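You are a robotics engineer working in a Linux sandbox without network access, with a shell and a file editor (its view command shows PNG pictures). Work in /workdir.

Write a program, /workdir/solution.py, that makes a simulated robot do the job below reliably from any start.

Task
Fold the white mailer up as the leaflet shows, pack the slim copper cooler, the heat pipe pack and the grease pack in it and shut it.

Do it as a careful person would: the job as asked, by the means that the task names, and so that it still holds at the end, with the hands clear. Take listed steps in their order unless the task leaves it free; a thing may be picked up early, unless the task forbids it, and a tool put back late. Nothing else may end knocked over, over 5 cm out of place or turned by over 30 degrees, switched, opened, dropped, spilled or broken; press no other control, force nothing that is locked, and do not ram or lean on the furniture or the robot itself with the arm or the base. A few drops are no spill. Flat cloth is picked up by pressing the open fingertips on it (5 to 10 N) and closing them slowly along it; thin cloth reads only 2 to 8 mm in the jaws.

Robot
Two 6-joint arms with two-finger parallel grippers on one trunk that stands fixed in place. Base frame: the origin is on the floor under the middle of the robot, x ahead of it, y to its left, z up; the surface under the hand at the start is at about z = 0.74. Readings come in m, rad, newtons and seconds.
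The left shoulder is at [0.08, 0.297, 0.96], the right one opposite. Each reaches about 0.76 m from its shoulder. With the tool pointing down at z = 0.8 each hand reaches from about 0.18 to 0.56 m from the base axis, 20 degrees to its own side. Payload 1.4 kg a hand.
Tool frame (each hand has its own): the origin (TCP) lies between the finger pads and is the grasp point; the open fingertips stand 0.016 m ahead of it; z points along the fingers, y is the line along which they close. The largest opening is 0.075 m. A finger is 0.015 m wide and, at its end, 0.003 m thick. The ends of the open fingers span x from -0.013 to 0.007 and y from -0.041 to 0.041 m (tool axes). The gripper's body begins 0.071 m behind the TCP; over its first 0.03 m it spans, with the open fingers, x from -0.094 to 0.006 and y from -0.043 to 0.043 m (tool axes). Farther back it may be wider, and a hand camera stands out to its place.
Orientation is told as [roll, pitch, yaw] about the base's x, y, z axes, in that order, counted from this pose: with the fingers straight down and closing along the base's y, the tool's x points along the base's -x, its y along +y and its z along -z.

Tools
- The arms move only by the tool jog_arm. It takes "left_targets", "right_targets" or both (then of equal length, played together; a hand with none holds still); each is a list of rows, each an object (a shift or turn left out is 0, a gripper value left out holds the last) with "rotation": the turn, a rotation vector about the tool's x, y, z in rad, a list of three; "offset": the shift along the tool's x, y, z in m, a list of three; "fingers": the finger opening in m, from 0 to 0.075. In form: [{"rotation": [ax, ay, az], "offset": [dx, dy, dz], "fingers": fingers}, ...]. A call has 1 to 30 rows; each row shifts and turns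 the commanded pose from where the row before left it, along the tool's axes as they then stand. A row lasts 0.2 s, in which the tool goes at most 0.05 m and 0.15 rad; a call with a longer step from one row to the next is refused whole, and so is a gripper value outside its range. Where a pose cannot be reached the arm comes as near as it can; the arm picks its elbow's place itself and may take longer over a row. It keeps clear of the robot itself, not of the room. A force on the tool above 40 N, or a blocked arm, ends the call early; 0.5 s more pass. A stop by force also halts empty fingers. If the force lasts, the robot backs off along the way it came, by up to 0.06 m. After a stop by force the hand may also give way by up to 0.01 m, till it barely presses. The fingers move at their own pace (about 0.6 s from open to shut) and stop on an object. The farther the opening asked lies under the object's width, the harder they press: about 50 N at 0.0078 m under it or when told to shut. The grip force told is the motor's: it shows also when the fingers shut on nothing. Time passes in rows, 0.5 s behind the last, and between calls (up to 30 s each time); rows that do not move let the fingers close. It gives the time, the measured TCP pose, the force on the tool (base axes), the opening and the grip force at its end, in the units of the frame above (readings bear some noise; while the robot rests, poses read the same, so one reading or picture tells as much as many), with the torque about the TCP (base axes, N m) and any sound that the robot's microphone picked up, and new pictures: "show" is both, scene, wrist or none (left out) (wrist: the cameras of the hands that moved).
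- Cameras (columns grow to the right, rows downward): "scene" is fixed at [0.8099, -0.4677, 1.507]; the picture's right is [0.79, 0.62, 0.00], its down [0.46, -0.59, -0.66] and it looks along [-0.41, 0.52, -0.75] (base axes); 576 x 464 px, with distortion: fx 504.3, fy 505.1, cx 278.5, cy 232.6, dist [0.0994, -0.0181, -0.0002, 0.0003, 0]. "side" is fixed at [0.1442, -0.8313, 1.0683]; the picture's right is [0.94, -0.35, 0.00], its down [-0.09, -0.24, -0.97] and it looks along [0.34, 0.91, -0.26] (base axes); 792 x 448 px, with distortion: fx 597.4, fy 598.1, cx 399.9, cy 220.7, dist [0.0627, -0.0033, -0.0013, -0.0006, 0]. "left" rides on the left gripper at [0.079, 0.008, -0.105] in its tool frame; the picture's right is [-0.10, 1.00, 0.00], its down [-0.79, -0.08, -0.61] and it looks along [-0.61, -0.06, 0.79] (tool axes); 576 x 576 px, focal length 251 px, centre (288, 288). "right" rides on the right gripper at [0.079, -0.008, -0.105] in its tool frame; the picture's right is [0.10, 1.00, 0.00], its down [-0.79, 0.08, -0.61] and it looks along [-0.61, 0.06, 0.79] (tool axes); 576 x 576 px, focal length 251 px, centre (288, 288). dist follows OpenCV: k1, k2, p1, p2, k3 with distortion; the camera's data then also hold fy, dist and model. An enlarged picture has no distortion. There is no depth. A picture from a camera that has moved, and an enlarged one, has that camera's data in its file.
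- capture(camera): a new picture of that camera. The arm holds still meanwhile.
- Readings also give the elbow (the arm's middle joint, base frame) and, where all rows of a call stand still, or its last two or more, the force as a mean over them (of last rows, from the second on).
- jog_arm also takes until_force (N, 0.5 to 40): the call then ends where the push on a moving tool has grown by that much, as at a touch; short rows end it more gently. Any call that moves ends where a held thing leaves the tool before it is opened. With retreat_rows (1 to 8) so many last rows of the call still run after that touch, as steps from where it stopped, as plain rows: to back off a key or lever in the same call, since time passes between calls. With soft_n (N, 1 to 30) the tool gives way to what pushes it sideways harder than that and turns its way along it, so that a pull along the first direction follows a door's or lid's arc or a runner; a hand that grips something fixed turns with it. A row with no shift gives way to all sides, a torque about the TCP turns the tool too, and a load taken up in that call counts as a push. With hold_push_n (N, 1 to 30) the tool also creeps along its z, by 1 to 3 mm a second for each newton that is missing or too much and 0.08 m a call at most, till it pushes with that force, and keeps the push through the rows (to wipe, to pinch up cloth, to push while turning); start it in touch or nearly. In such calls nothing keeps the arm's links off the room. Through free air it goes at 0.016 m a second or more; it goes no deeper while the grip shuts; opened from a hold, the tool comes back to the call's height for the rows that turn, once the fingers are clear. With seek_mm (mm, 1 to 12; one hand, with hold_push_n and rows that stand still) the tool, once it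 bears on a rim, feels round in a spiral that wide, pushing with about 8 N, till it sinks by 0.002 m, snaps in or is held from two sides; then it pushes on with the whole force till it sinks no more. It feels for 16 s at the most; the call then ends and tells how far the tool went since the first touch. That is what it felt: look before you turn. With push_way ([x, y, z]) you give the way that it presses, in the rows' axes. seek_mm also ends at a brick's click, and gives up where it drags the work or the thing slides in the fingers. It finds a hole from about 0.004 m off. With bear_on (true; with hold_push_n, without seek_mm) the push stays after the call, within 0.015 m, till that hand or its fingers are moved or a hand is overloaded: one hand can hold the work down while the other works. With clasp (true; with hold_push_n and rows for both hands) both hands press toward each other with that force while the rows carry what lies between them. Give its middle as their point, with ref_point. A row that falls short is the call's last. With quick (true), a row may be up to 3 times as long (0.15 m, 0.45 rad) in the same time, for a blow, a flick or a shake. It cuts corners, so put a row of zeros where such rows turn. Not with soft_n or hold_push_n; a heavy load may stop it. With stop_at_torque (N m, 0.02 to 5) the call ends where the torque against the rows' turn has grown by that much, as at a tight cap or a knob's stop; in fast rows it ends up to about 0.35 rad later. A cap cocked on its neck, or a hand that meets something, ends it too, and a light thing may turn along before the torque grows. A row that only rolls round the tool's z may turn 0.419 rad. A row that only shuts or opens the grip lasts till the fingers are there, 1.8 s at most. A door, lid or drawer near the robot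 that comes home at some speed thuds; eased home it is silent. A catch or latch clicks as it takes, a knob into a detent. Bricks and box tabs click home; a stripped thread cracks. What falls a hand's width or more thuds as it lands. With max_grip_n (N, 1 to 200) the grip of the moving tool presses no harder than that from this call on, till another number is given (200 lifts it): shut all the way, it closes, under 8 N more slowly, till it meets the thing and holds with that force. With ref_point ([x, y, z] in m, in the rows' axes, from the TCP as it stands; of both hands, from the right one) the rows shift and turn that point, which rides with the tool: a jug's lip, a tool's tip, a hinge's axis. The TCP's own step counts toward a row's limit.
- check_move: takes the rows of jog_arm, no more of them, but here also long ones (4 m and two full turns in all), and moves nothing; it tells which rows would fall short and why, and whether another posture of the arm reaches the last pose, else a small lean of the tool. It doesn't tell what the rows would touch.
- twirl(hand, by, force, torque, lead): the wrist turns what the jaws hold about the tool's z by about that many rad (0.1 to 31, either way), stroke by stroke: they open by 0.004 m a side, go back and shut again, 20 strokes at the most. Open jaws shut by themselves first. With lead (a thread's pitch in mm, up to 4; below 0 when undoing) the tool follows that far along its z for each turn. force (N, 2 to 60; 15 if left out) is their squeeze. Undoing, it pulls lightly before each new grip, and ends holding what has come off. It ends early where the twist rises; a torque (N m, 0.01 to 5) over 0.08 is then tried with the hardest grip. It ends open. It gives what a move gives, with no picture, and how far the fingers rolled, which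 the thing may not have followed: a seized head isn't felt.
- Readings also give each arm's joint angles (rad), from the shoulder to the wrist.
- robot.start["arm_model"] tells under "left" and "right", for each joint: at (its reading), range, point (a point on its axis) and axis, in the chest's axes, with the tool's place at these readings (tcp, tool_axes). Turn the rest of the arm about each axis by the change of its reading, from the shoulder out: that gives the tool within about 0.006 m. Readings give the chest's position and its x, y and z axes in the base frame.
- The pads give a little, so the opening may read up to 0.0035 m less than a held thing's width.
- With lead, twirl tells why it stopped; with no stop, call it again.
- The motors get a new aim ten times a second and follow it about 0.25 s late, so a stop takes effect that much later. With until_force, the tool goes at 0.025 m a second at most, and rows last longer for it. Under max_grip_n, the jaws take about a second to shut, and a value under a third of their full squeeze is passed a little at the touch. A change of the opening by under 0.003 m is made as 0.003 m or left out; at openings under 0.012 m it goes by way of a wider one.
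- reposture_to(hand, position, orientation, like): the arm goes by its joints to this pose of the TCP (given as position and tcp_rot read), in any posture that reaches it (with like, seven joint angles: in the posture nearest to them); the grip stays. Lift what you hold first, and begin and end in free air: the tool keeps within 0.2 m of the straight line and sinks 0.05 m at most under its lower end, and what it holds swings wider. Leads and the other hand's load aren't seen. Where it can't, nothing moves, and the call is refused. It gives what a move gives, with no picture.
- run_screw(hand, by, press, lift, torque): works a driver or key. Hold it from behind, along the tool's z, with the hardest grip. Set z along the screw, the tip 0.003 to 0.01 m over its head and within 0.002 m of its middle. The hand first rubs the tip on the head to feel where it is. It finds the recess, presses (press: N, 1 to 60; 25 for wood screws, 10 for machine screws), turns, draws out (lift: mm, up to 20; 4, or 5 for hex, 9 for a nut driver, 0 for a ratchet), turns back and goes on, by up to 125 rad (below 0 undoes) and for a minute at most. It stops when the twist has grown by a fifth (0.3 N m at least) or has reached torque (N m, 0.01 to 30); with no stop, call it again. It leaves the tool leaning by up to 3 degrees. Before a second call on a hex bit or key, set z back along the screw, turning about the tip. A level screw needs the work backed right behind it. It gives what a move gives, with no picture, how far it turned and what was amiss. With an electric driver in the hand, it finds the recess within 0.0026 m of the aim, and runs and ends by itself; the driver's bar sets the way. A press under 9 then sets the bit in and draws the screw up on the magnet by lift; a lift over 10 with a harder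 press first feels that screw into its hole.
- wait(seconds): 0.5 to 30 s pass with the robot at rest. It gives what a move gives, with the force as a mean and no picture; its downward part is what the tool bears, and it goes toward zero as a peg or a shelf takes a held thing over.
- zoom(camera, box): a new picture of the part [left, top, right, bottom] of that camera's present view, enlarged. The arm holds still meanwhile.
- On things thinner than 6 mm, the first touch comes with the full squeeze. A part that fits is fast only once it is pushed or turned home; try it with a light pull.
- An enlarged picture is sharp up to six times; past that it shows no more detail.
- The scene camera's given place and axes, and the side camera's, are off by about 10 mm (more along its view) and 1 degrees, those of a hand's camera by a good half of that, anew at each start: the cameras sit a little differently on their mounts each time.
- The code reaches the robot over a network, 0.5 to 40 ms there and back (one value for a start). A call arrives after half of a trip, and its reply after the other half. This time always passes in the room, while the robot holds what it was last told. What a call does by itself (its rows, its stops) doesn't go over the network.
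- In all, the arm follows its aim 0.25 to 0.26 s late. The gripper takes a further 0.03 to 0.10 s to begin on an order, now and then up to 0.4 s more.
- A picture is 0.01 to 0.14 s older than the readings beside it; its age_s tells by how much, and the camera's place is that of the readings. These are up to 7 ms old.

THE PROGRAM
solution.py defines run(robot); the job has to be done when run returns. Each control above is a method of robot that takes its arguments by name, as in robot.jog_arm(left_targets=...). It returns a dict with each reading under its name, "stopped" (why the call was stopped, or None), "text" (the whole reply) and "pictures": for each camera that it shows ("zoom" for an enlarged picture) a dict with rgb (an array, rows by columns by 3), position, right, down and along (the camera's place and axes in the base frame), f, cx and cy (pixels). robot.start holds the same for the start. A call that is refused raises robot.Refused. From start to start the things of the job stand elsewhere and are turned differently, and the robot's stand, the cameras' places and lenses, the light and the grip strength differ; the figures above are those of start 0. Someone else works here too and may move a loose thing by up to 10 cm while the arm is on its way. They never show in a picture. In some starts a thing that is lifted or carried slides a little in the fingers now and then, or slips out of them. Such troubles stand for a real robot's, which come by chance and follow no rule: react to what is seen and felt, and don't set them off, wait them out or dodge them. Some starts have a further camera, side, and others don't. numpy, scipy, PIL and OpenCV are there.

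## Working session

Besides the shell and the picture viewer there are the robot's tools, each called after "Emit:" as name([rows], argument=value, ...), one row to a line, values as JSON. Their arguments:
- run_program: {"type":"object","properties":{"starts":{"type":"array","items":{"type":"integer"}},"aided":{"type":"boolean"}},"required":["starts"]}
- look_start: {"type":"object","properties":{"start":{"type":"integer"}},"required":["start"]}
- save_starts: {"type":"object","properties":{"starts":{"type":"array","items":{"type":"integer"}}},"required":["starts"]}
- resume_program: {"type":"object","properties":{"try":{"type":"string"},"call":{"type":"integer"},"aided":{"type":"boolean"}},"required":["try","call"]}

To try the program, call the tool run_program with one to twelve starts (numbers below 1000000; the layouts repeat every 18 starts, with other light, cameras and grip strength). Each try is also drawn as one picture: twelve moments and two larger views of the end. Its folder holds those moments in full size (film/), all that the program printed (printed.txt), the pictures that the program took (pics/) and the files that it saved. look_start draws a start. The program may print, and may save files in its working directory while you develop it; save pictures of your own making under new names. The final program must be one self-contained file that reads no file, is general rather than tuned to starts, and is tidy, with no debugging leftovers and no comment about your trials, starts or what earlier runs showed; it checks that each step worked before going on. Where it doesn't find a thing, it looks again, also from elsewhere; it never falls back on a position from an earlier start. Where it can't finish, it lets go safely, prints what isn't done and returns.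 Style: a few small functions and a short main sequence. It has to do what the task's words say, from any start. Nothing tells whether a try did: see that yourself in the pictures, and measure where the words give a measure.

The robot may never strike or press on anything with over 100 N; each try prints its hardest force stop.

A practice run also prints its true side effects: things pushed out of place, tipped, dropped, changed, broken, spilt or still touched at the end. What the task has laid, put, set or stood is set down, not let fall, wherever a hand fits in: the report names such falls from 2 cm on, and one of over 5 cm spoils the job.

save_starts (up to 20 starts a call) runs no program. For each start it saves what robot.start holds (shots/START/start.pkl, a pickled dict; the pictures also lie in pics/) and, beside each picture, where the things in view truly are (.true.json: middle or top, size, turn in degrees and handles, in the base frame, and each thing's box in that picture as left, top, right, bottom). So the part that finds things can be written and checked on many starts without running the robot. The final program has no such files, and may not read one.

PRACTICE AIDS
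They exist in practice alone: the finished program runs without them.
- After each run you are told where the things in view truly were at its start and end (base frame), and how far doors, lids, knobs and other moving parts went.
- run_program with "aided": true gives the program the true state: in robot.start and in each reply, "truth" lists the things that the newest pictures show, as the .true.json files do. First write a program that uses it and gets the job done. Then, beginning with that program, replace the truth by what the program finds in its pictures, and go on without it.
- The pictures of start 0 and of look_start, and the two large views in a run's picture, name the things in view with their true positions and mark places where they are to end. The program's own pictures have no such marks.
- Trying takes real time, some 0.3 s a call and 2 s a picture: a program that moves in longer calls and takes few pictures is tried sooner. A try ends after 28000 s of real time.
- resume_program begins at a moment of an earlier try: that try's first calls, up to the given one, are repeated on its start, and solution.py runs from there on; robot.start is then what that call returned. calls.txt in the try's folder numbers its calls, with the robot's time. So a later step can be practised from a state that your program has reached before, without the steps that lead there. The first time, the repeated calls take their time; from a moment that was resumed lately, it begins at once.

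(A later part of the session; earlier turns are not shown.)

```bash
cd /workdir; cat dev/core.py
```

```text
import numpy as np, cv2
from collections import namedtuple
from scipy.spatial.transform import Rotation
TABLE=740.0
UP=np.array([0,0,1.])
def unit(v):
    v=np.array(v,float); return v/np.linalg.norm(v)
def turn(v):
    return cv2.Rodrigues(np.array(v,float))[0]
def turn_of(R):
    return Rotation.from_matrix(R).as_rotvec()
def sin(a): return np.sin(np.radians(a))
def cos(a): return np.cos(np.radians(a))

# ---------------------------------------------------------------- mailer
Panel=namedtuple('Panel','parent hinge out outline')
def make_panels():
    whole=lambda half:half+[(-x,y) for x,y in half[::-1] if x]
    ear=[(90,59.5),(139,59.5),(142.7,63),(142.7,105.7),(117.5,119.7),(90,122)]
    panels={'base':Panel(None,(0,0),(0,1),whole([(93.3,-56.5),(93.3,56.5)])),
        'front':Panel('base',(0,-56.5),(0,-1),whole([(90.5,-56.5),(90.5,-124),(10.5,-124),(9.1,-118.7),(5.3,-114.9),(0,-113.5)])),
        'back':Panel('base',(0,56.5),(0,1),whole([(90.5,56.5),(90.5,124.5)])),
        'lid':Panel('back',(0,124.5),(0,1),whole([(82.7,124.5),(82.7,234)])),
        'flap':Panel('lid',(0,234),(0,1),whole([(77.7,234),(77.7,274),(75,284.5),(67.3,292.3),(56.7,295.3)]))}
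    for s in(1,-1):
        for name,parent,x,outline in(('front ear','front',90,[(x,-y) for x,y in ear]),('back ear','back',90,ear),
            ('outer','base',93.3,[(93.3,-57.8),(161.3,-57.8),(161.3,57.8),(93.3,57.8)]),
            ('top',('outer',s),161.3,[(161.3,-53.7),(168.2,-53.5),(168.2,53.5),(161.3,53.7)]),
            ('inner',('top',s),168.2,[(168.2,-53.5),(234.5,-50.5),(234.5,-40),(238,-38),(238,-21),(234.5,-19),(234.5,19),(238,21),(238,38),(234.5,40),(234.5,50.5),(168.2,53.5)]),
            ('wing','lid',82,[(82,125.5),(91,128),(101,133),(111.5,141),(124,153),(141,173),(141,206.5),(82.7,227)])):
            panels[name,s]=Panel(parent,(s*x,0),(s,0),[(s*u,v) for u,v in outline])
    return panels
PANELS=make_panels()
def panel_frames(angles):
    frames={'base':(np.eye(3),np.zeros(3))}
    for name,p in PANELS.items():
        if p.parent:
            R,t=frames[p.parent]; h=np.r_[p.hinge,1.5]; Q=turn(np.radians(angles[name])*np.array([p.out[1],-p.out[0],0]))
            frames[name]=R@Q,t+R@(h-Q@h)
    return frames

# ---------------------------------------------------------------- arms
JOINTS=[0,1,3,4,5,6]
PLAY=np.radians([0.35,1.3,0.9,1.2,1.1,1.0])
STIFFNESS=np.array([80,70,70,23,16.5,20])*1e3
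Pose=namedtuple('Pose','point axes grip finger force',defaults=(0,0,np.zeros(3)))
def axes(wrist,camera):
    z=-unit(wrist); x=unit(np.array(camera,float)-z*(z@camera)); return np.stack([x,np.cross(z,x),z],1)
def tip_of(pose):
    return np.array([1,pose.finger,16.])
class Arm:
    def __init__(s,name,start):
        m=start['arm_model'][name]; chest=np.array([0,0,0.96]); s.name=name
        s.at=np.array(m['at'])[JOINTS]; s.limits=np.array(m['range'])[JOINTS]+np.radians([[3,-3]]*3+[[7,-7],[5,-5],[4,-4]])
        s.points=(np.array(m['point'])[JOINTS]+chest)*1e3; s.axes=np.array([unit(a) for a in np.array(m['axis'])[JOINTS]])
        s.tcp=(np.array(m['tcp'])+chest)*1e3; s.tool=Rotation.from_matrix(np.array(m['tool_axes']).T).as_matrix()
        s.error=np.zeros(17); s.read(start); s.rebase(); s.grip=s.width
    def read(s,r):
        s.q=np.array(r[s.name+'_joint angles'])[JOINTS]; s.width=r[s.name+'_grip_width']*1e3
        s.force=np.array(r[s.name+'_ft_force']); s.moment=np.array(r[s.name+'_moment']); s.squeeze=r[s.name+'_finger_force']
    def rebase(s):
        s.aim=s.q.copy(); s.goal=s.q.copy(); s.side=np.zeros(6); s.bend=np.zeros(6); s.push=np.zeros(3)
    def chain(s,q):
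        R=np.eye(3); t=np.zeros(3); P=[]; A=[]
        for p,a,d in zip(s.points,s.axes,q-s.at):
            P.append(R@p+t); A.append(R@a); Q=turn(a*d); t=t+R@(p-Q@p); R=R@Q
        return R@s.tcp+t,R@s.tool,np.array(P),np.array(A)
    def true(s,q=None,e=None):
        q=s.q if q is None else q; e=s.error if e is None else e
        p,R,P,A=s.chain(q); sag=7.5e-5*(A*np.cross(p+R@[-44,0,-90]-P,-UP)).sum(1)*[0,0,0,1,1,0]
        p,R=s.chain(q+e[:6]+sag)[:2]; B=turn([e[9],e[10],0])
        return B@(p-s.points[0])+s.points[0]+e[6:9],B@R
    def solve(s,p,R,q):
        for _ in range(40):
            pp,RR=s.true(q); e=np.r_[p-pp,150*turn_of(R@RR.T)]
            if e@e<0.002: break
            _,_,P,A=s.chain(q); J=np.vstack([np.cross(A,pp-P).T,150*A.T])
            dq=J.T@np.linalg.solve(J@J.T+20*np.eye(6),e)
            q=np.clip(q+dq*min(1,0.4/abs(dq).max()),*s.limits.T)
        return q,np.linalg.norm(e)
    def levers(s,q,tip):
        p,R,P,A=s.chain(q); return np.cross(A,p+R@tip-P)
    def posture(s,p,R):
        d=p-200*R[:,2]-s.points[0]; best=None
        for roll in(0,1.5,-1.5):
            q,miss=s.solve(p,R,np.array([np.arctan2(d[1],d[0]),0.24,1.4,1.0,1.57,roll]))
            if best is None or miss<best[1]: best=q,miss
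            if miss<0.5: break
        return best
    def rows(s,path):
        """Rows that lead the joints through the path, each aimed past its dead band."""
        rows=[]; p0,R0=s.chain(s.aim)[:2]
        for q,bend,grip in path:
            s.side=np.clip(s.side+(q+bend-s.goal-s.bend)/0.003,-1,1); s.goal,s.bend=q,bend; s.aim=q+bend+PLAY*s.side
            p,R=s.chain(s.aim)[:2]; rows.append((R0.T@(p-p0)/1e3,turn_of(R0.T@R),grip)); p0,R0=p,R
        return rows
    def correction(s):
        error=s.goal-s.q; lead=s.aim-s.q; p0,R0=s.chain(s.aim)[:2]
        s.aim=np.where(abs(error)<0.0015,s.q+0.7*lead,np.where(error*lead>0,s.aim+error,s.goal+0.85*PLAY*np.sign(error)))
        p,R=s.chain(s.aim)[:2]
        return [(R0.T@(p-p0)/1e3,turn_of(R0.T@R),None)]

class Trouble(Exception): pass

class Hands:
    """Moves the two arms (keys 1: right, -1: left) through poses given in the mailer's frame, in mm."""
    def __init__(s,robot,start):
        s.robot=robot; s.arm={1:Arm('right',start),-1:Arm('left',start)}; s.place=np.zeros(3)
    def frame(s):
        return turn([0,0,s.place[2]]),np.r_[s.place[:2],TABLE]
    def tip(s,h,finger=0):
        M,o=s.frame(); p,R=s.arm[h].true(); return M.T@(p+R@[1,finger,16]-o)
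    def take(s,reply):
        for a in s.arm.values(): a.read(reply)
        s.reply=reply; return reply
    def send(s,rows,**options):
        parts=[max(1,*[int(np.ceil(max(np.linalg.norm(o)/0.048,np.linalg.norm(r)/0.145))) for o,r,_ in step]) for step in zip(*rows.values())]
        calls={}
        for h,steps in rows.items():
            out=calls[s.arm[h].name+'_targets']=[]
            for (o,r,grip),n in zip(steps,parts):
                for i in range(n):
                    out.append({'offset':(turn(r*i/n).T@o/n).tolist(),'rotation':(r/n).tolist()})
                    if grip is not None and grip!=s.arm[h].grip: out[-1]['fingers']=grip/1e3; s.arm[h].grip=grip
        for i in range(0,sum(parts),30):
            chunk={k:v[i:i+30] for k,v in calls.items()}
            text=s.robot.check_move(**chunk)['text']
            if 'every row' not in text: raise Trouble(text[:200])
            if s.take(s.robot.jog_arm(**chunk,**options))['stopped']:
                print('   STOPPED',s.reply['stopped'])
                for h in rows: s.arm[h].rebase()
                return False
        return True
    def play(s,paths,settle,**options):
        n=max(map(len,paths.values()))+1
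        done=s.send({h:s.arm[h].rows(path+path[-1:]*(n-len(path))) for h,path in paths.items()},**options)
        for _ in range(settle):
            if done and any(np.linalg.norm(s.arm[h].true()[0]-s.arm[h].true(s.arm[h].goal)[0])>0.8 for h in paths):
                s.send({h:s.arm[h].correction() for h in paths})
        return done
    def target(s,pose):
        M,o=s.frame(); R=M@pose.axes; return o+M@np.array(pose.point,float)-R@tip_of(pose),R
    def line(s,h,poses,step):
        a=s.arm[h]; q=a.goal; p0,R0=a.true(q); path=[]
        for pose in poses:
            p1,R1=s.target(pose); tip=tip_of(pose); f0,a.push=a.push,s.frame()[0]@pose.force
            t0,t1=p0+R0@tip,p1+R1@tip; d=turn_of(R0.T@R1)
            n=max(1,int(np.ceil(max(np.linalg.norm(t1-t0)/step,np.linalg.norm(a.push-f0)/6,np.linalg.norm(d)/min(0.12,step/150)))))
            for i in range(1,n+1):
                R=R0@turn(d*i/n); q,miss=a.solve(t0+(t1-t0)*i/n-R@tip,R,q)
                path.append((q,a.levers(q,tip)@(f0+(a.push-f0)*i/n)/STIFFNESS,pose.grip))
            if miss>1: print('   UNREACHABLE',h,np.round(pose.point),round(miss,1),np.degrees(q).round())
            p0,R0=p1,R1
        return path
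    def move(s,poses,step=20,settle=0,**options):
        """Straight lines of the fingertip; poses maps each moving hand to a list."""
        return s.play({h:s.line(h,p,step) for h,p in poses.items()},settle,**options)
    def swing(s,poses,settle=0):
        """Free-air travel, linear in the joints."""
        paths={}
        for h,stops in poses.items():
            a=s.arm[h]; q0=a.goal; paths[h]=[]
            for pose in stops:
                q1,miss=a.posture(*s.target(pose))
                if miss>1: print('   UNREACHABLE',h,np.round(pose.point),round(miss,1),np.degrees(q1).round())
                (p0,R0),(p1,R1)=a.true(q0),a.true(q1)
                n=1+int(max(np.linalg.norm(p1-p0)/38,np.linalg.norm(turn_of(R0.T@R1))/0.125,abs(q1-q0).max()/0.13))
                paths[h]+=[(q0+(q1-q0)*i/n,np.zeros(6),pose.grip) for i in range(1,n+1)]; q0=q1; a.push=np.zeros(3)
        return s.play(paths,settle)
    def lacking(s,h,pose):
        """The further force that would bring the fingertip to its place."""
        a=s.arm[h]; J=a.levers(a.q,tip_of(pose))@s.frame()[0]; miss=pose.point-s.tip(h,pose.finger)
        if pose.force[2]<-PRESS: miss[2]=0
        force=np.linalg.solve(J.T@(J/STIFFNESS[:,None])+1.5*np.eye(3),miss)
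        if pose.force[2]<-PRESS: force[2]=0
        return force
    def track(s,stages,step=10,gain=0.9,after=None):
        """Moves through stages of poses under load, making up for what the soft joints give."""
        extra={h:np.zeros(3) for h in(1,-1)}
        for stage in stages:
            s.move({h:[p._replace(force=p.force+extra[h]) for p in poses] for h,poses in stage.items()},step)
            for h,poses in stage.items(): extra[h]=np.clip(extra[h]+gain*s.lacking(h,poses[-1]),-8,8)
            if after: after(extra)
        return extra
PRESS=7.9
```

```bash
cd /workdir; cat dev/steps.py; echo ------; cat solution.py
```

```text
from core import *
X,Y=np.array([1.,0,0]),np.array([0,1.,0])
def hand(out,camera,lean,tilt=0):
    """Tool axes: jaws across a crease, wrist tipped by tilt to the camera's side and then by lean outward."""
    return turn(np.radians(lean)*np.cross(UP,out))@axes(UP*cos(tilt)+camera*sin(tilt),camera)
def outer(R,out,grip):
    return np.sign(R[:,1]@out)*grip/2
def raised(pose,z):
    return pose._replace(point=np.r_[pose.point[:2],z],force=np.zeros(3))
def holder(h,x,y,lean=30,tilt=15,press=12):
    return Pose(np.array([x,y,2.]),hand(h*X,-Y,lean,tilt),0,0,-press*UP)
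def rest(h): return Pose(np.array([h*270,-20,130.]),hand(h*X,-Y,10,0),0)

def prise(b,h,name,hinge,out,camera,length,tilt=0,also={},top=34,hold=0):
    for attempt in range(4):
        if prise1(b,h,name,hinge,out,camera,length,tilt,also,top,hold): return
        b.look('side',hinge,80,True)
def prise1(b,h,name,hinge,out,camera,length,tilt,also,top,hold):
    grip=length-3; shut=length-28; k=outer(hand(out,camera,0,tilt),out,grip); axis=b.frame()[0]@np.cross(UP,out)
    at=lambda lean,z,grip=grip:Pose(hinge+out*(length+4)+z*UP+camera*(z<0)*tilt/5,hand(out,camera,lean,tilt),grip,k)
    b.swing({h:[at(5,60)],**also}); b.move({h:[at(5,8)]},settle=2)
    b.move({h:[at(5,-18)]},8); free=b.arm[h].moment@axis
    for lean in np.arange(2.8,-3,-0.6):
        b.move({h:[at(lean,-18)]},6); print('   lean',round(lean,1),np.round((b.arm[h].moment@axis-free)/grip*1e3,1))
        if (b.arm[h].moment@axis-free)/grip*1e3>7 or b.fake: break
    b.move({h:[at(lean,-18,shut)]},max_grip_n=10)
    w=length-7 if b.fake else b.arm[h].width; k=-np.sign(k)*w/2
    pivot=hinge+7*out if b.fake else b.tip(h,k); pivot[2]=-17; pivot+=camera*tilt/5
    roll=[Pose(pivot,hand(out,camera,-a,tilt),shut,k) for a in range(0,top-3,2)]
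    b.move({h:roll},6); hold and b.wait(hold); b.look('side',hinge+out*30+20*UP,70); held=b.fake or b.arm[h].width>shut+3
    z=(b.tip(h,k)[2] if held and not b.fake else 6)+1; loose=raised(roll[-1],z)
    b.move({h:[loose,loose,loose._replace(grip=length),raised(loose,z+3)._replace(grip=length)]},24)
    b.move({h:[raised(loose,55)._replace(grip=length)]},30,max_grip_n=200)
    b.angle[name]=14; return held

def press_down(b,h,hold,start,height=60):
    """Brings the pusher to its start and the other hand onto the base."""
    b.swing({h:[raised(start,height)],-h:[raised(hold,height)]})
    b.move({h:[raised(start,start.point[2]+8)],-h:[raised(hold,8)]},settle=1)
    b.move({h:[start],-h:[raised(hold,0),hold]},8)
    return hold._replace(point=b.tip(-h))
def overfold(b,h,name,at,stops,hold,view,height=60,away=None):
    """at(angle): the pusher's pose behind the panel at that angle."""
    hold=press_down(b,h,hold,at(stops[0]),height)
    stages=[{h:[at(a) for a in np.linspace(u,v,2+int((v-u)/12))[1:]],-h:[hold]} for u,v in zip(stops,stops[1:])]
    extra=b.track(stages,10); print('   extra',extra[h],extra[-h])
    b.angle[name]=stops[-1]; b.look('side',view+30*UP,80); b.wait(4)
    back=[at(a) for a in np.linspace(stops[-1]-10,95,5)]+[away or at(62)]; back=[p._replace(force=(p.force+extra[h])*max(0,1-i/4)*0.7) for i,p in enumerate(back)]
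    b.move({h:back},14)
    b.angle[name]=90; b.move({h:[raised(back[-1],110)],-h:[raised(hold,2),raised(hold,height)]})
    b.look('side',view+30*UP,80,True)

def front_wall(b):
    H=np.array([70,-56.5,0])
    prise(b,1,'front',H,-Y,X,67.5,also={-1:[rest(-1)]},top=38,hold=4); b.look('side',H,80,True); b.mark('fp')
    front_over(b)
def front_over(b):
    H=np.array([55,-56.5,0])
    def at(a):
        lean=np.interp(a,[13,45],[15,28]); R=hand(-Y,X,lean,np.interp(a,[13,100],[18,28]))
        u,z=(69.5,4.5) if a<5 else (67.5*cos(a)-15*sin(lean)-np.interp(a,[13,35],[4,7]),max(4.5,1.5+67.5*sin(a)-15*cos(lean))) if a<66 else (52*cos(a+3),1.5+52*sin(a+3))
        return Pose(H-u*Y+z*UP,R,75,outer(R,-Y,75),(Y*sin(a)+UP*cos(a))*np.interp(a,[15,40],[0,3.5]))
    overfold(b,1,'front',at,[0,15,24,36,50,68,90,110,128,138,140],holder(-1,-22,22,22,3,16),H)

def front_ear(b,h):
    H=np.array([h*90,-56.5,0]); R=lambda a:hand(h*X,-Y,52,np.interp(a,[0,150],[-8,4]))
    def at(a):
        x,y=[np.interp(a,[-30,-10,30,60,90,120,150],v) for v in([152,132,127,109,90,70,52],[-76,-78,-44,-28,-22,-20,-28])]
        return Pose(np.array([h*x,y,15]),R(a),force=(Y*cos(a)-h*X*sin(a))*np.interp(a,[0,30],[0,1.2]))
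    overfold(b,h,('front ear',h),at,[-30,60,120,148,150],holder(-h,-h*35,0,12,3),H,110,at(90)._replace(point=np.array([h*118,-22,15])))

def back_ear(b,h):
    H=np.array([h*90,76,0])
    prise(b,h,('back ear',h),H,h*X,-Y,52.7,tilt=15,also={-h:[rest(-h)]}); b.look('side',H,80,True)
    R=hand(h*X,-Y,40,10); at=lambda a:Pose(H+h*X*(68.7 if a<5 else 45.7 if a<15 else 40.7*cos(a))+UP*(3.5 if a<15 else 1.5+40.7*sin(a)),R,force=(UP*cos(a)-h*X*sin(a))*np.interp(a,[10,30],[0,1.5]))
    overfold(b,h,('back ear',h),at,[0,10,90,152,154],holder(-h,-h*25,35,15,15),H)

def side_lift(b,h):
    H=np.array([h*168.2,0,0])
    prise(b,h,('inner',h),H,h*X,-Y,66.3,also={-h:[rest(-h)]}); b.look('side',H,80,True)

def back_at(a,tilt,grip=0,lean=0,force=np.zeros(3)):
    R=hand(-X,-Y,lean,tilt); u,n=46,38
    return Pose(np.array([-90-0*n*sin(lean),56.5+u*cos(a)-n*sin(a),1.5+u*sin(a)+n*cos(a)])+8*R[:,2],R,grip,0,force)
def back_wall(b):
    h=-1; tilt=lambda a:np.interp(a,[10,25,80],[22,14,44])
    at=lambda a:back_at(a,tilt(a),1.8,force=(UP*cos(a+40)-Y*sin(a+40))*np.interp(a,[0,15],[0,3.7]))
    start=at(0)._replace(grip=24); hold=holder(1,-12,0,33,30,22)
    above=start._replace(point=start.point-45*start.axes[:,2])
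    b.swing({h:[raised(above,120)],-h:[raised(hold,120)]})
    b.move({h:[above],-h:[raised(hold,8)]},settle=1)
    b.move({h:[start],-h:[raised(hold,0),hold]},8,settle=0); hold=hold._replace(point=b.tip(-h))
    b.move({h:[at(0)]}); b.look('side',np.array([0,80,50]),120)
    def after(e): b.look('side',np.array([0,80,50]),120)
    stops=[0,15,35,55,75,90,95]
    for a in stops if b.fake else []:
        b.angle['back']=min(a,91); b.move({h:[at(a)]})
    extra=b.track([{h:[at(a) for a in np.linspace(u,v,3)[1:]],-h:[hold]} for u,v in zip(stops,stops[1:])],10,after=after); print('   extra',extra[h],extra[-h])
    b.move({h:[at(95)._replace(grip=0,force=at(95).force+extra[h])]}); b.look('side',np.array([0,80,50]),120)
    p=b.tip(h); Q=turn([-np.radians(5),0,0]); H=np.array([0,56.5,1.5])
    keep=Pose(H+Q@(p-H),Q@at(95).axes,0,0,-8*UP); b.angle['back']=87
    b.move({h:[keep]}); b.look('side',np.array([0,80,50]),120)
    b.move({-h:[raised(hold,2),raised(hold,130)]}); b.look('side',np.array([0,80,50]),120,True)
    b.keep=keep
------
import sys; sys.path.insert(0,'/workdir/dev')
from devh import *; from steps import *
def run(robot):
    b=begin(robot,'fe2')
    back_wall(b); b.mark('bw')
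```

```bash
cd /workdir; cat dev/devh.py; echo -----; cat dev/fk.py; echo ----; cat dev/pre.txt; echo ---; cat dev/o.sh dev/show.sh
```

```text
import sys,pickle,os,glob
from core import *
from PIL import Image
from blank import project
np.set_printoptions(precision=1,suppress=True,linewidth=200)
TN={'front wall':'front','back wall':'back','lid':'lid','tuck flap':'flap'}
for w,s in(('right',1),('left',-1)):
    for a,b in(('front ear','front ear'),('back ear','back ear'),('outer wall','outer'),('wall top','top'),('inner wall','inner'),('lid wing','wing')): TN[w+' '+a]=(b,s)
def sh(k): return k[0].upper()+(k[1] if k=='flap' else '') if isinstance(k,str) else ''.join(w[0] for w in k[0].split())+'+-'[k[1]<0]
def gpoints(g):
    t=[0,10,22,39,51,58,70]; xm=[-5,-11,-20,-40,-60,-80,-98]; th=[2.5,5,8,12,16,18,20]; P=[]; lab=[]
    for k in(1,-1):
        for d in np.arange(0,80,4.):
            x0=np.interp(d,t,xm); T=np.interp(d,t,th)
            for x in np.linspace(x0,7,int((7-x0)/4)+2):
                for y in(0,T*np.interp(x,[x0,max(x0+1,-10)],[.4,1])): P.append((x,k*(g/2+y),16-d)); lab.append('f%+d t%d'%(k,d))
    W=max(43,g/2+22)
    for x in np.linspace(-94,6,21):
        for y in np.linspace(-W,W,21):
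            for d in(80 if abs(y)>43 else 87,100): P.append((x,y,16-d)); lab.append('rail')
    for a in range(0,360,12):
        for d in range(100,211,8): P.append((-44+29*cos(a),29*sin(a),16-d)); lab.append('cyl')
        for d in range(210,290,8): P.append((-44+50*cos(a),50*sin(a),16-d)); lab.append('wrist')
    for x in np.linspace(70,100,6):
        for y in np.linspace(-18,18,6):
            for d in(108,124,140): P.append((x,y,16-d)); lab.append('cam')
    for x in range(-15,80,5): P.append((x,0,-125)); lab.append('stalk')
    return np.array(P),lab
def pdist(P,poly):
    A=np.array(poly,float); B=np.roll(A,-1,0); d=B-A; v=P[:,None,:2]-A
    t=np.clip((v*d).sum(2)/(d*d).sum(1),0,1); e=np.linalg.norm(v-t[...,None]*d,axis=2).min(1)
    c=((A[:,1]>P[:,1:2])!=(B[:,1]>P[:,1:2]))&(P[:,:1]<A[:,0]+d[:,0]*(P[:,1:2]-A[:,1])/np.where(d[:,1]==0,1e-9,d[:,1]))
    return np.hypot(np.where(c.sum(1)%2,0,e),P[:,2]-1.5)-1.5
class Counter:
    def __init__(s,r,n): s.r=r; s.n=n; s.start=r.start
    def __getattr__(s,k):
        f=getattr(s.r,k)
        def g(**a): s.n+=1; return f(**a)
        return g
class Dev(Hands):
    fake=False; k=0; verbose=True; shown={}
    def move(s,poses,*a,**k):
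        r=Hands.move(s,poses,*a,**k); s.report(poses); return r
    def swing(s,poses,*a,**k):
        r=Hands.swing(s,poses,*a,**k); s.report(poses); return r
    def report(s,poses):
        if not s.verbose: return
        for h,p in poses.items():
            a=s.arm[h]; p=p[-1]
            if s.fake: print(' LR'[(h+3)//2],np.round(p.point),'q',np.degrees(a.goal).round().astype(int).tolist(),s.clear(h))
            else: print(' LR'[(h+3)//2],np.round(p.point),'e',s.tip(h,p.finger)-p.point,'F',(s.frame()[0].T@a.force).round(),'w %.1f/%.0f t %.0f'%(a.width,a.squeeze,s.reply['clock']))
    def cloud(s,h,q=None):
        a=s.arm[h]; p,R=a.true(a.goal if q is None else q); G,lab=gpoints(a.grip); return G@R.T+p,lab
    def clear(s,h):
        W,lab=s.cloud(h); M,o=s.frame(); P=(W-o)@M; out=[]; deep=np.array([not(l[0]=='f' and int(l.split('t')[1])<9) for l in lab])
        for n,(R,t) in panel_frames(s.angle).items():
            d=pdist((P-t)@R,PANELS[n].outline)+np.where(deep,0,0 if abs(R[2,2])<.999 else 99)
            d=d+np.where(P[:,2]<12,99*(abs(R[2,2])>.999),0); i=d.argmin()
            if d[i]<7: out.append('%s:%.0f(%s)'%(sh(n),d[i],lab[i]))
        d=np.linalg.norm(np.maximum(W[:,[0,2]]-[172,850],0),axis=1); i=d.argmin()
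        if d[i]<10: out.append('BEAM:%.0f(%s)'%(d[i] if d[i] else (W[:,0]-172)[d==0].min(),lab[i]))
        body=np.array([l[0]!='f' for l in lab]); 
        if P[body,2].min()<25: out.append('TABLE:%.0f'%P[body,2].min())
        from scipy.spatial import cKDTree
        d=cKDTree(s.cloud(-h)[0]).query(W)[0].min()
        if d<45: out.append('ARM:%.0f'%d)
        return ' '.join(out)
    def play(s,paths,settle,**o):
        if not s.fake: return Hands.play(s,paths,settle,**o)
        for h,p in paths.items():
            a=s.arm[h]; a.q=a.goal=a.aim=p[-1][0]; a.grip=a.width=p[-1][2]
        s.time+=0.7+0.2*max(map(len,paths.values()))+settle*.7
        return True
    def wait(s,t):
        if s.fake: s.time+=t
        else: s.take(s.robot.wait(seconds=t))
    def look(s,cam,pt=None,half=100,sync=False):
        if s.fake: return
        s.k+=1; name=f'e{s.k:02d}'; M,o=s.frame()
        if cam in(1,-1):
            p,R=s.arm[cam].true(); sg=-cam; cam=s.arm[cam].name
            c=dict(position=(p+R@[79,8*sg,-105])/1e3,right=R@[-.1*sg,1,0],down=R@[-.79,-.08*sg,-.61],along=R@[-.61,-.06*sg,.79],f=251,cx=288,cy=288); H=W=576
        else: c=s.start['pictures'][cam]; H,W=c['rgb'].shape[:2]
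        if pt is None: r=s.robot.capture(camera=cam); pic=r['pictures'][cam]
        else:
            P=(o+M@pt)/1e3; u,v=project(c,P); k=c['f']*half/1e3/((P-c['position'])@c['along'])
            r=s.robot.zoom(camera=cam,box=[int(max(0,u-k)),int(max(0,v-k)),int(min(W,u+k)),int(min(H,v+k))]); pic=r['pictures']['zoom']
        Image.fromarray(pic['rgb']).save(name+'.png'); T=r.get('truth',[])
        pickle.dump((cam,pic,T,{h:a.q for h,a in s.arm.items()},s.place.copy()),open(name+'.pkl','wb'))
        now={TN[t['name'][13:]]:t['now'] for t in T if 'now' in t}; s.now=now; m=[t for t in T if t['name']=='white mailer']
        print('  >>',name,' '.join(f'{sh(k)}={v:.0f}' for k,v in sorted(now.items(),key=lambda kv:sh(kv[0])) if abs(v-s.shown.get(k,0))>0.9),'|',*[(t['centre'],t['yaw'],t['tilt']) for t in m])
        s.shown={**s.shown,**{k:v for k,v in now.items() if abs(v-s.shown.get(k,0))>0.9}}
        if sync and m:
            new=np.r_[np.array(m[0]['centre'][:2])*1e3,np.radians(m[0]['yaw'])]; d=new-s.place; d[2]=(d[2]+np.pi)%(2*np.pi)-np.pi
            s.place=s.place+np.where(abs(d)>[.7,.7,.011],d,0)
        sys.stdout.flush(); return now
    def mark(s,name):
        if s.fake: print('-----',name,round(s.time)); return
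        r=s.robot; s.calls=r.n; s.robot=None; s.reply=dict(s.reply,pictures=None); s.where=os.path.basename(os.getcwd())
        pickle.dump(s,open(f'/workdir/dev/marks/{name}.pkl','wb')); s.robot=r; print('----- MARK',name,s.where,'call',r.n); sys.stdout.flush()
def begin(robot,mark=None,start=4,cx=None):
    if robot is not None: sys.stdout=open('out.txt','w')
    if mark and robot is not None:
        b=pickle.load(open(f'/workdir/dev/marks/{mark}.pkl','rb')); b.robot=Counter(robot,b.calls); b.k=0
        for a in b.arm.values():
            if not hasattr(a,'bend'): a.bend=np.zeros(6); a.push=np.zeros(3)
        return b
    st=pickle.load(open(f'/workdir/shots/{start}/start.pkl','rb')); b=Dev(robot and Counter(robot,0),st); b.start=st; b.angle={k:0 for k in PANELS}
    c=pickle.load(open('/workdir/dev/cal4.pkl','rb'))
    for a in b.arm.values(): a.error=c[a.name].copy(); a.error[6:9]*=1e3; a.error[11:14]*=1e3
    x,y,a=pickle.load(open('/workdir/dev/poses.pkl','rb'))[start]; b.place=np.array([cx or x*1e3,y*1e3,a]); b.fake=robot is None; b.time=0
    return b
-----
import sys; sys.path.insert(0,'/workdir/dev')
from devh import *; from steps import *
b=begin(None,cx=float(sys.argv[1]))
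exec(sys.argv[2])
----
b.angle['back ear',1]=b.angle['back ear',-1]=92; b.angle['front']=79; b.angle['inner',1]=b.angle['inner',-1]=10; b.angle['front ear',1]=b.angle['front ear',-1]=86
---
#!/bin/bash
cd /workdir; d=$(ls -d runs/* | tail -1); echo $d; grep -E "${1:-.}" $d/out.txt | cut -c1-${2:-140}
#!/bin/bash
# show.sh cols width
cd /workdir; d=$(ls -dt runs/* | head -1); cd $d; cut -c1-170 out.txt | tail -${3:-80}; python3 ../../dev/mont.py /workdir/pics/m.png ${1:-4} ${2:-400} $(ls e??.png | tail -${4:-30})
```

View /workdir/pics/leaf.png

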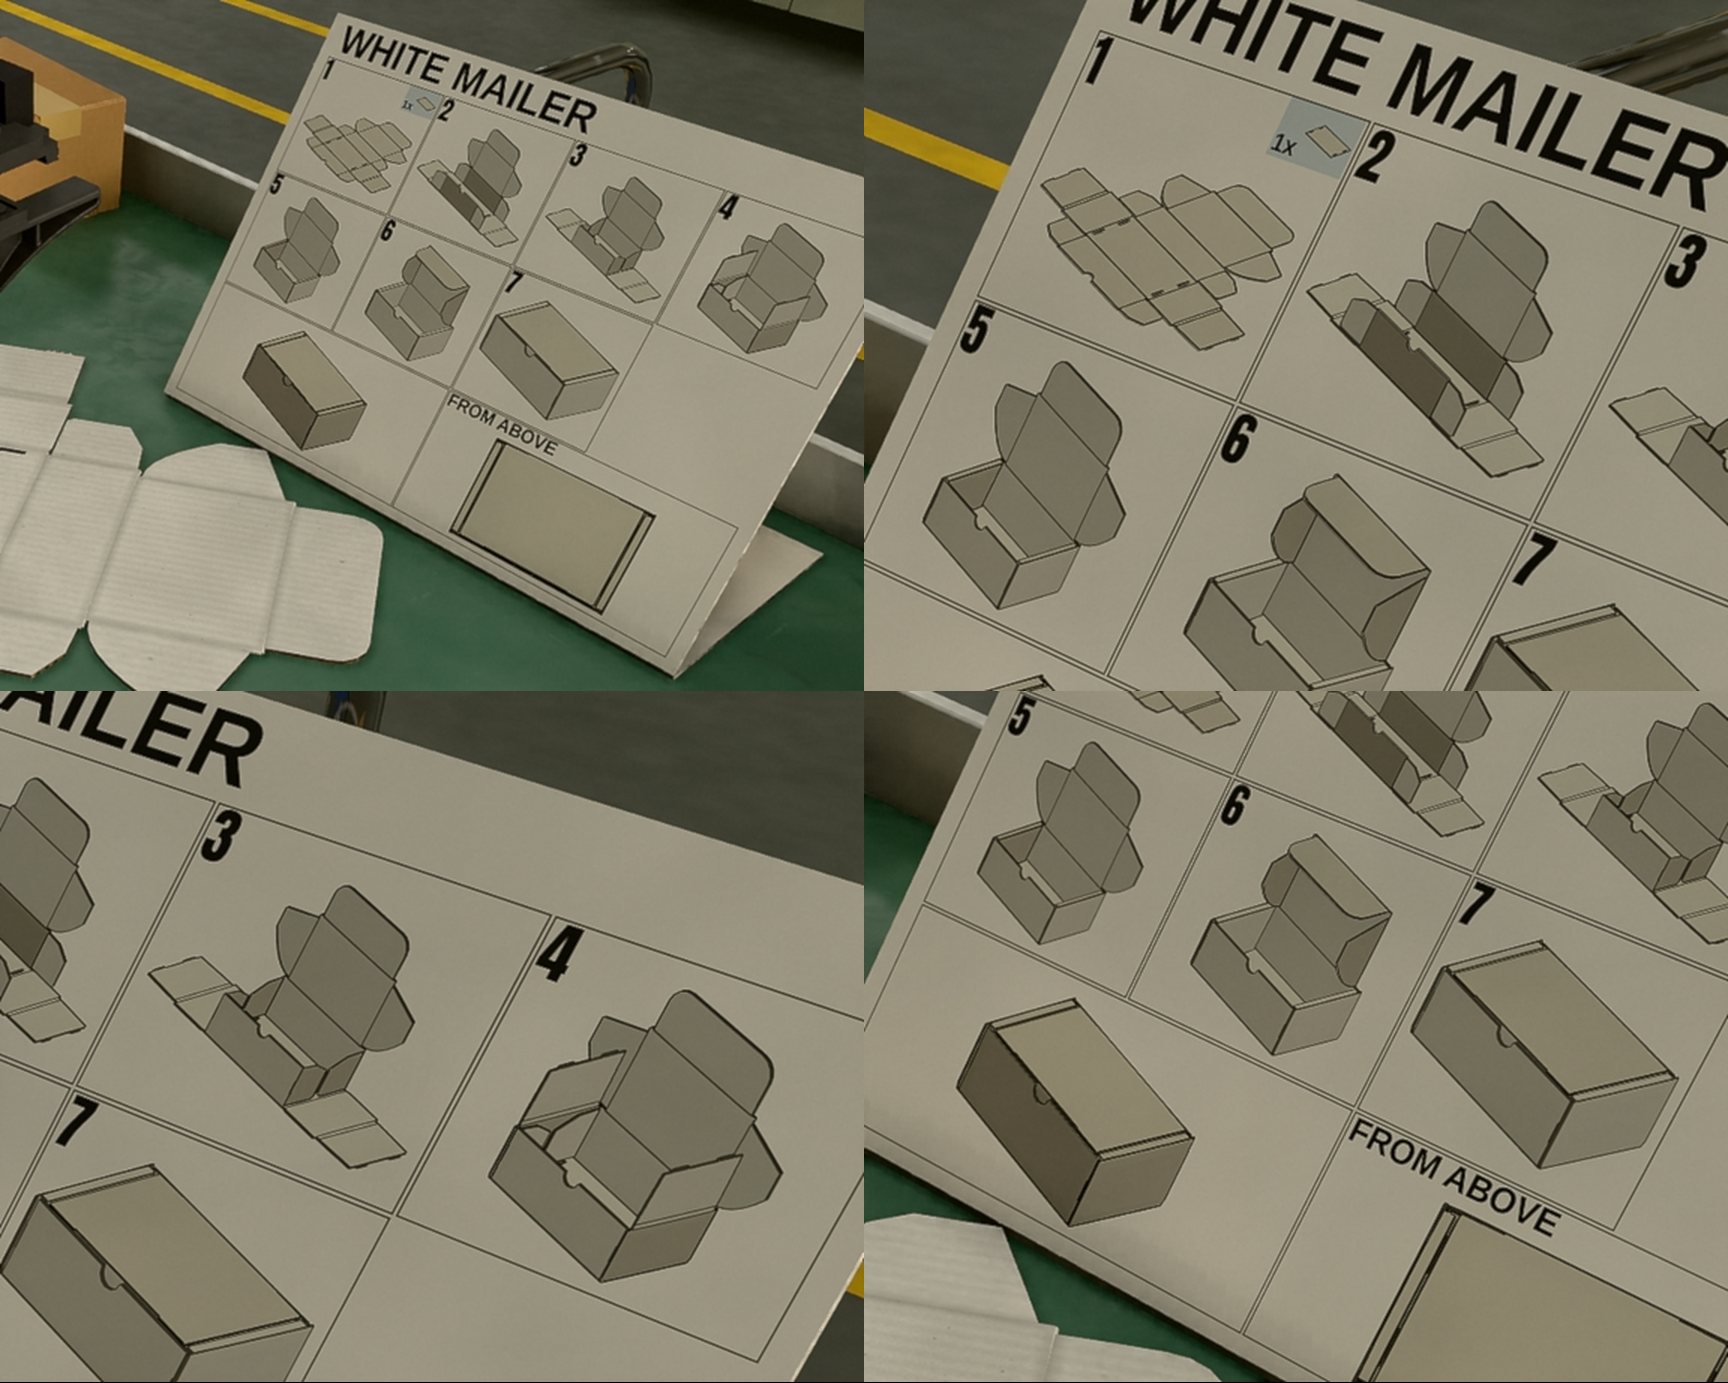

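```bash
cd /workdir; ls runs/046_start4 runs/046_start4/film; cat runs/046_start4/out.txt | cut -c1-150; ls shots/4 shots/4/pics 2>/dev/null; cat dev/mont.py
```

```text
runs/046_start4:
calls.txt
e01.pkl
e01.png
e02.pkl
e02.png
e03.pkl
e03.png
e04.pkl
e04.png
e05.pkl
e05.png
e06.pkl
e06.png
e07.pkl
e07.png
e08.pkl
e08.png
e09.pkl
e09.png
e10.pkl
e10.png
film
film.png
out.txt
pics
printed.txt
solution.py

runs/046_start4/film:
00_220s.png
01_220s.png
02_232s.png
03_232s.png
04_232s.png
05_232s.png
06_245s.png
07_245s.png
08_245s.png
09_245s.png
10_245s.png
11_245s.png
L [-90.  89. 120.] e [ 1.4 -2.8 -0.2] F [-5. -7. -1.] w 23.9/0 t 223
R [-12.   0. 120.] e [ 1.4 -1.2 -2.7] F [-5.  7. -1.] w 0.0/43 t 223
L [-90.  89.  74.] e [-1.7 -1.2 -1.1] F [4. 5. 0.] w 23.9/0 t 226
R [-12.   0.   8.] e [ 3.7 -1.8 -2.3] F [ 3. -5.  4.] w 0.0/44 t 226
L [-90. 105.  32.] e [ 0.4 -2.3  0.6] F [-4. -8.  3.] w 23.9/0 t 228
R [-12.   0.   2.] e [  3.1 -10.5  -8.7] F [ 3. -4. 28.] w 0.0/43 t 228
L [-90. 105.  32.] e [-3.4 -0.8  1.4] F [-5. -9.  2.] w 2.1/58 t 229
  >> e01  | ([0.367, 0.018, 0.741], -88.0, 0)
L [-90.  94.  43.] e [-1.2  7.3 -6.9] F [ -4.   2. -12.] w 2.1/58 t 231
R [ -9. -11.  -7.] e [-2.4 -1.3  0.8] F [ 6. -4. 29.] w 0.0/43 t 231
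  >> e02  | ([0.367, 0.018, 0.742], -88.0, 0)
L [-90.  75.  51.] e [ -8.9  13.7 -12.8] F [  2.  16. -11.] w 2.1/58 t 232
R [ -9. -11.  -7.] e [-4.1 -6.2  0. ] F [ 5. -3. 27.] w 0.0/43 t 232
  >> e03 B=3 | ([0.362, 0.022, 0.741], -85.0, 0)
L [-90.  56.  54.] e [-16.1  13.   -8.5] F [  1.  16. -14.] w 2.3/58 t 234
R [ -9. -11.  -7.] e [-6.8 -8.8  1.5] F [ 4. -6. 27.] w 0.0/44 t 234
  >> e04 B=15 | ([0.356, 0.025, 0.742], -81.0, 0)
L [-90.  37.  50.] e [-19.3  13.8   0.6] F [ -1.  18. -14.] w 2.3/58 t 236
R [ -9. -11.  -7.] e [ -7.4 -11.9   1.4] F [ 3. -8. 28.] w 0.0/43 t 236
  >> e05 B=27 | ([0.352, 0.026, 0.741], -79.0, 0)
L [-90.  24.  42.] e [-17.4  21.5   9.2] F [-7. 15. -4.] w 2.3/58 t 237
R [ -9. -11.  -7.] e [ -7.3 -10.7   3. ] F [  6. -11.  27.] w 0.0/43 t 237
  >> e06 B=32 | ([0.352, 0.026, 0.741], -79.0, 0)
L [-90.  20.  38.] e [-16.2  25.5  12.5] F [-9. 16. -3.] w 2.3/58 t 238
R [ -9. -11.  -7.] e [-6.9 -8.7  4.9] F [  4. -13.  26.] w 0.0/44 t 238
  >> e07  | ([0.352, 0.026, 0.741], -79.0, 0)
   extra [ 8.  -8.   7.5] [6.  6.4 0. ]
L [-90.  20.  38.] e [-16.4  25.3  12.5] F [-11.  15.  -4.] w 2.3/58 t 240
  >> e08  | ([0.352, 0.026, 0.741], -79.0, 0)
L [-106.   50.   52.] e [-7.9  5.9 -6.2] F [-4. -3.  6.] w 2.3/58 t 241
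  >> e09 B=23 be-=88 | ([0.353, 0.026, 0.741], -80.0, 0)
R [ -9. -11. 130.] e [-1.4 -3.6  1.4] F [-0. -1. -5.] w 0.0/44 t 245
  >> e10 B=22 be-=90 | ([0.34, 0.03, 0.742], -86.0, 0)
----- MARK bw 046_start4 call 270
shots/4:
pics
start.pkl

shots/4/pics:
000_left.json
000_left.png
000_left.true.json
000_right.json
000_right.png
000_right.true.json
000_scene.json
000_scene.png
000_scene.true.json
000_side.json
000_side.png
000_side.true.json
import sys
from PIL import Image, ImageDraw
# usage: mont.py out cols width files...
out,cols,w=sys.argv[1],int(sys.argv[2]),int(sys.argv[3]); fs=sys.argv[4:]
ims=[Image.open(f).convert('RGB') for f in fs]
ims=[i.resize((w,int(i.size[1]*w/i.size[0])),Image.LANCZOS) for i in ims]
h=max(i.size[1] for i in ims); rows=(len(ims)+cols-1)//cols
W=Image.new('RGB',(w*cols,h*rows))
for j,i in enumerate(ims):
    ImageDraw.Draw(i).text((3,3),fs[j].split('/')[-1],fill=(255,255,0)); W.paste(i,((j%cols)*w,(j//cols)*h))
W.save(out)
```

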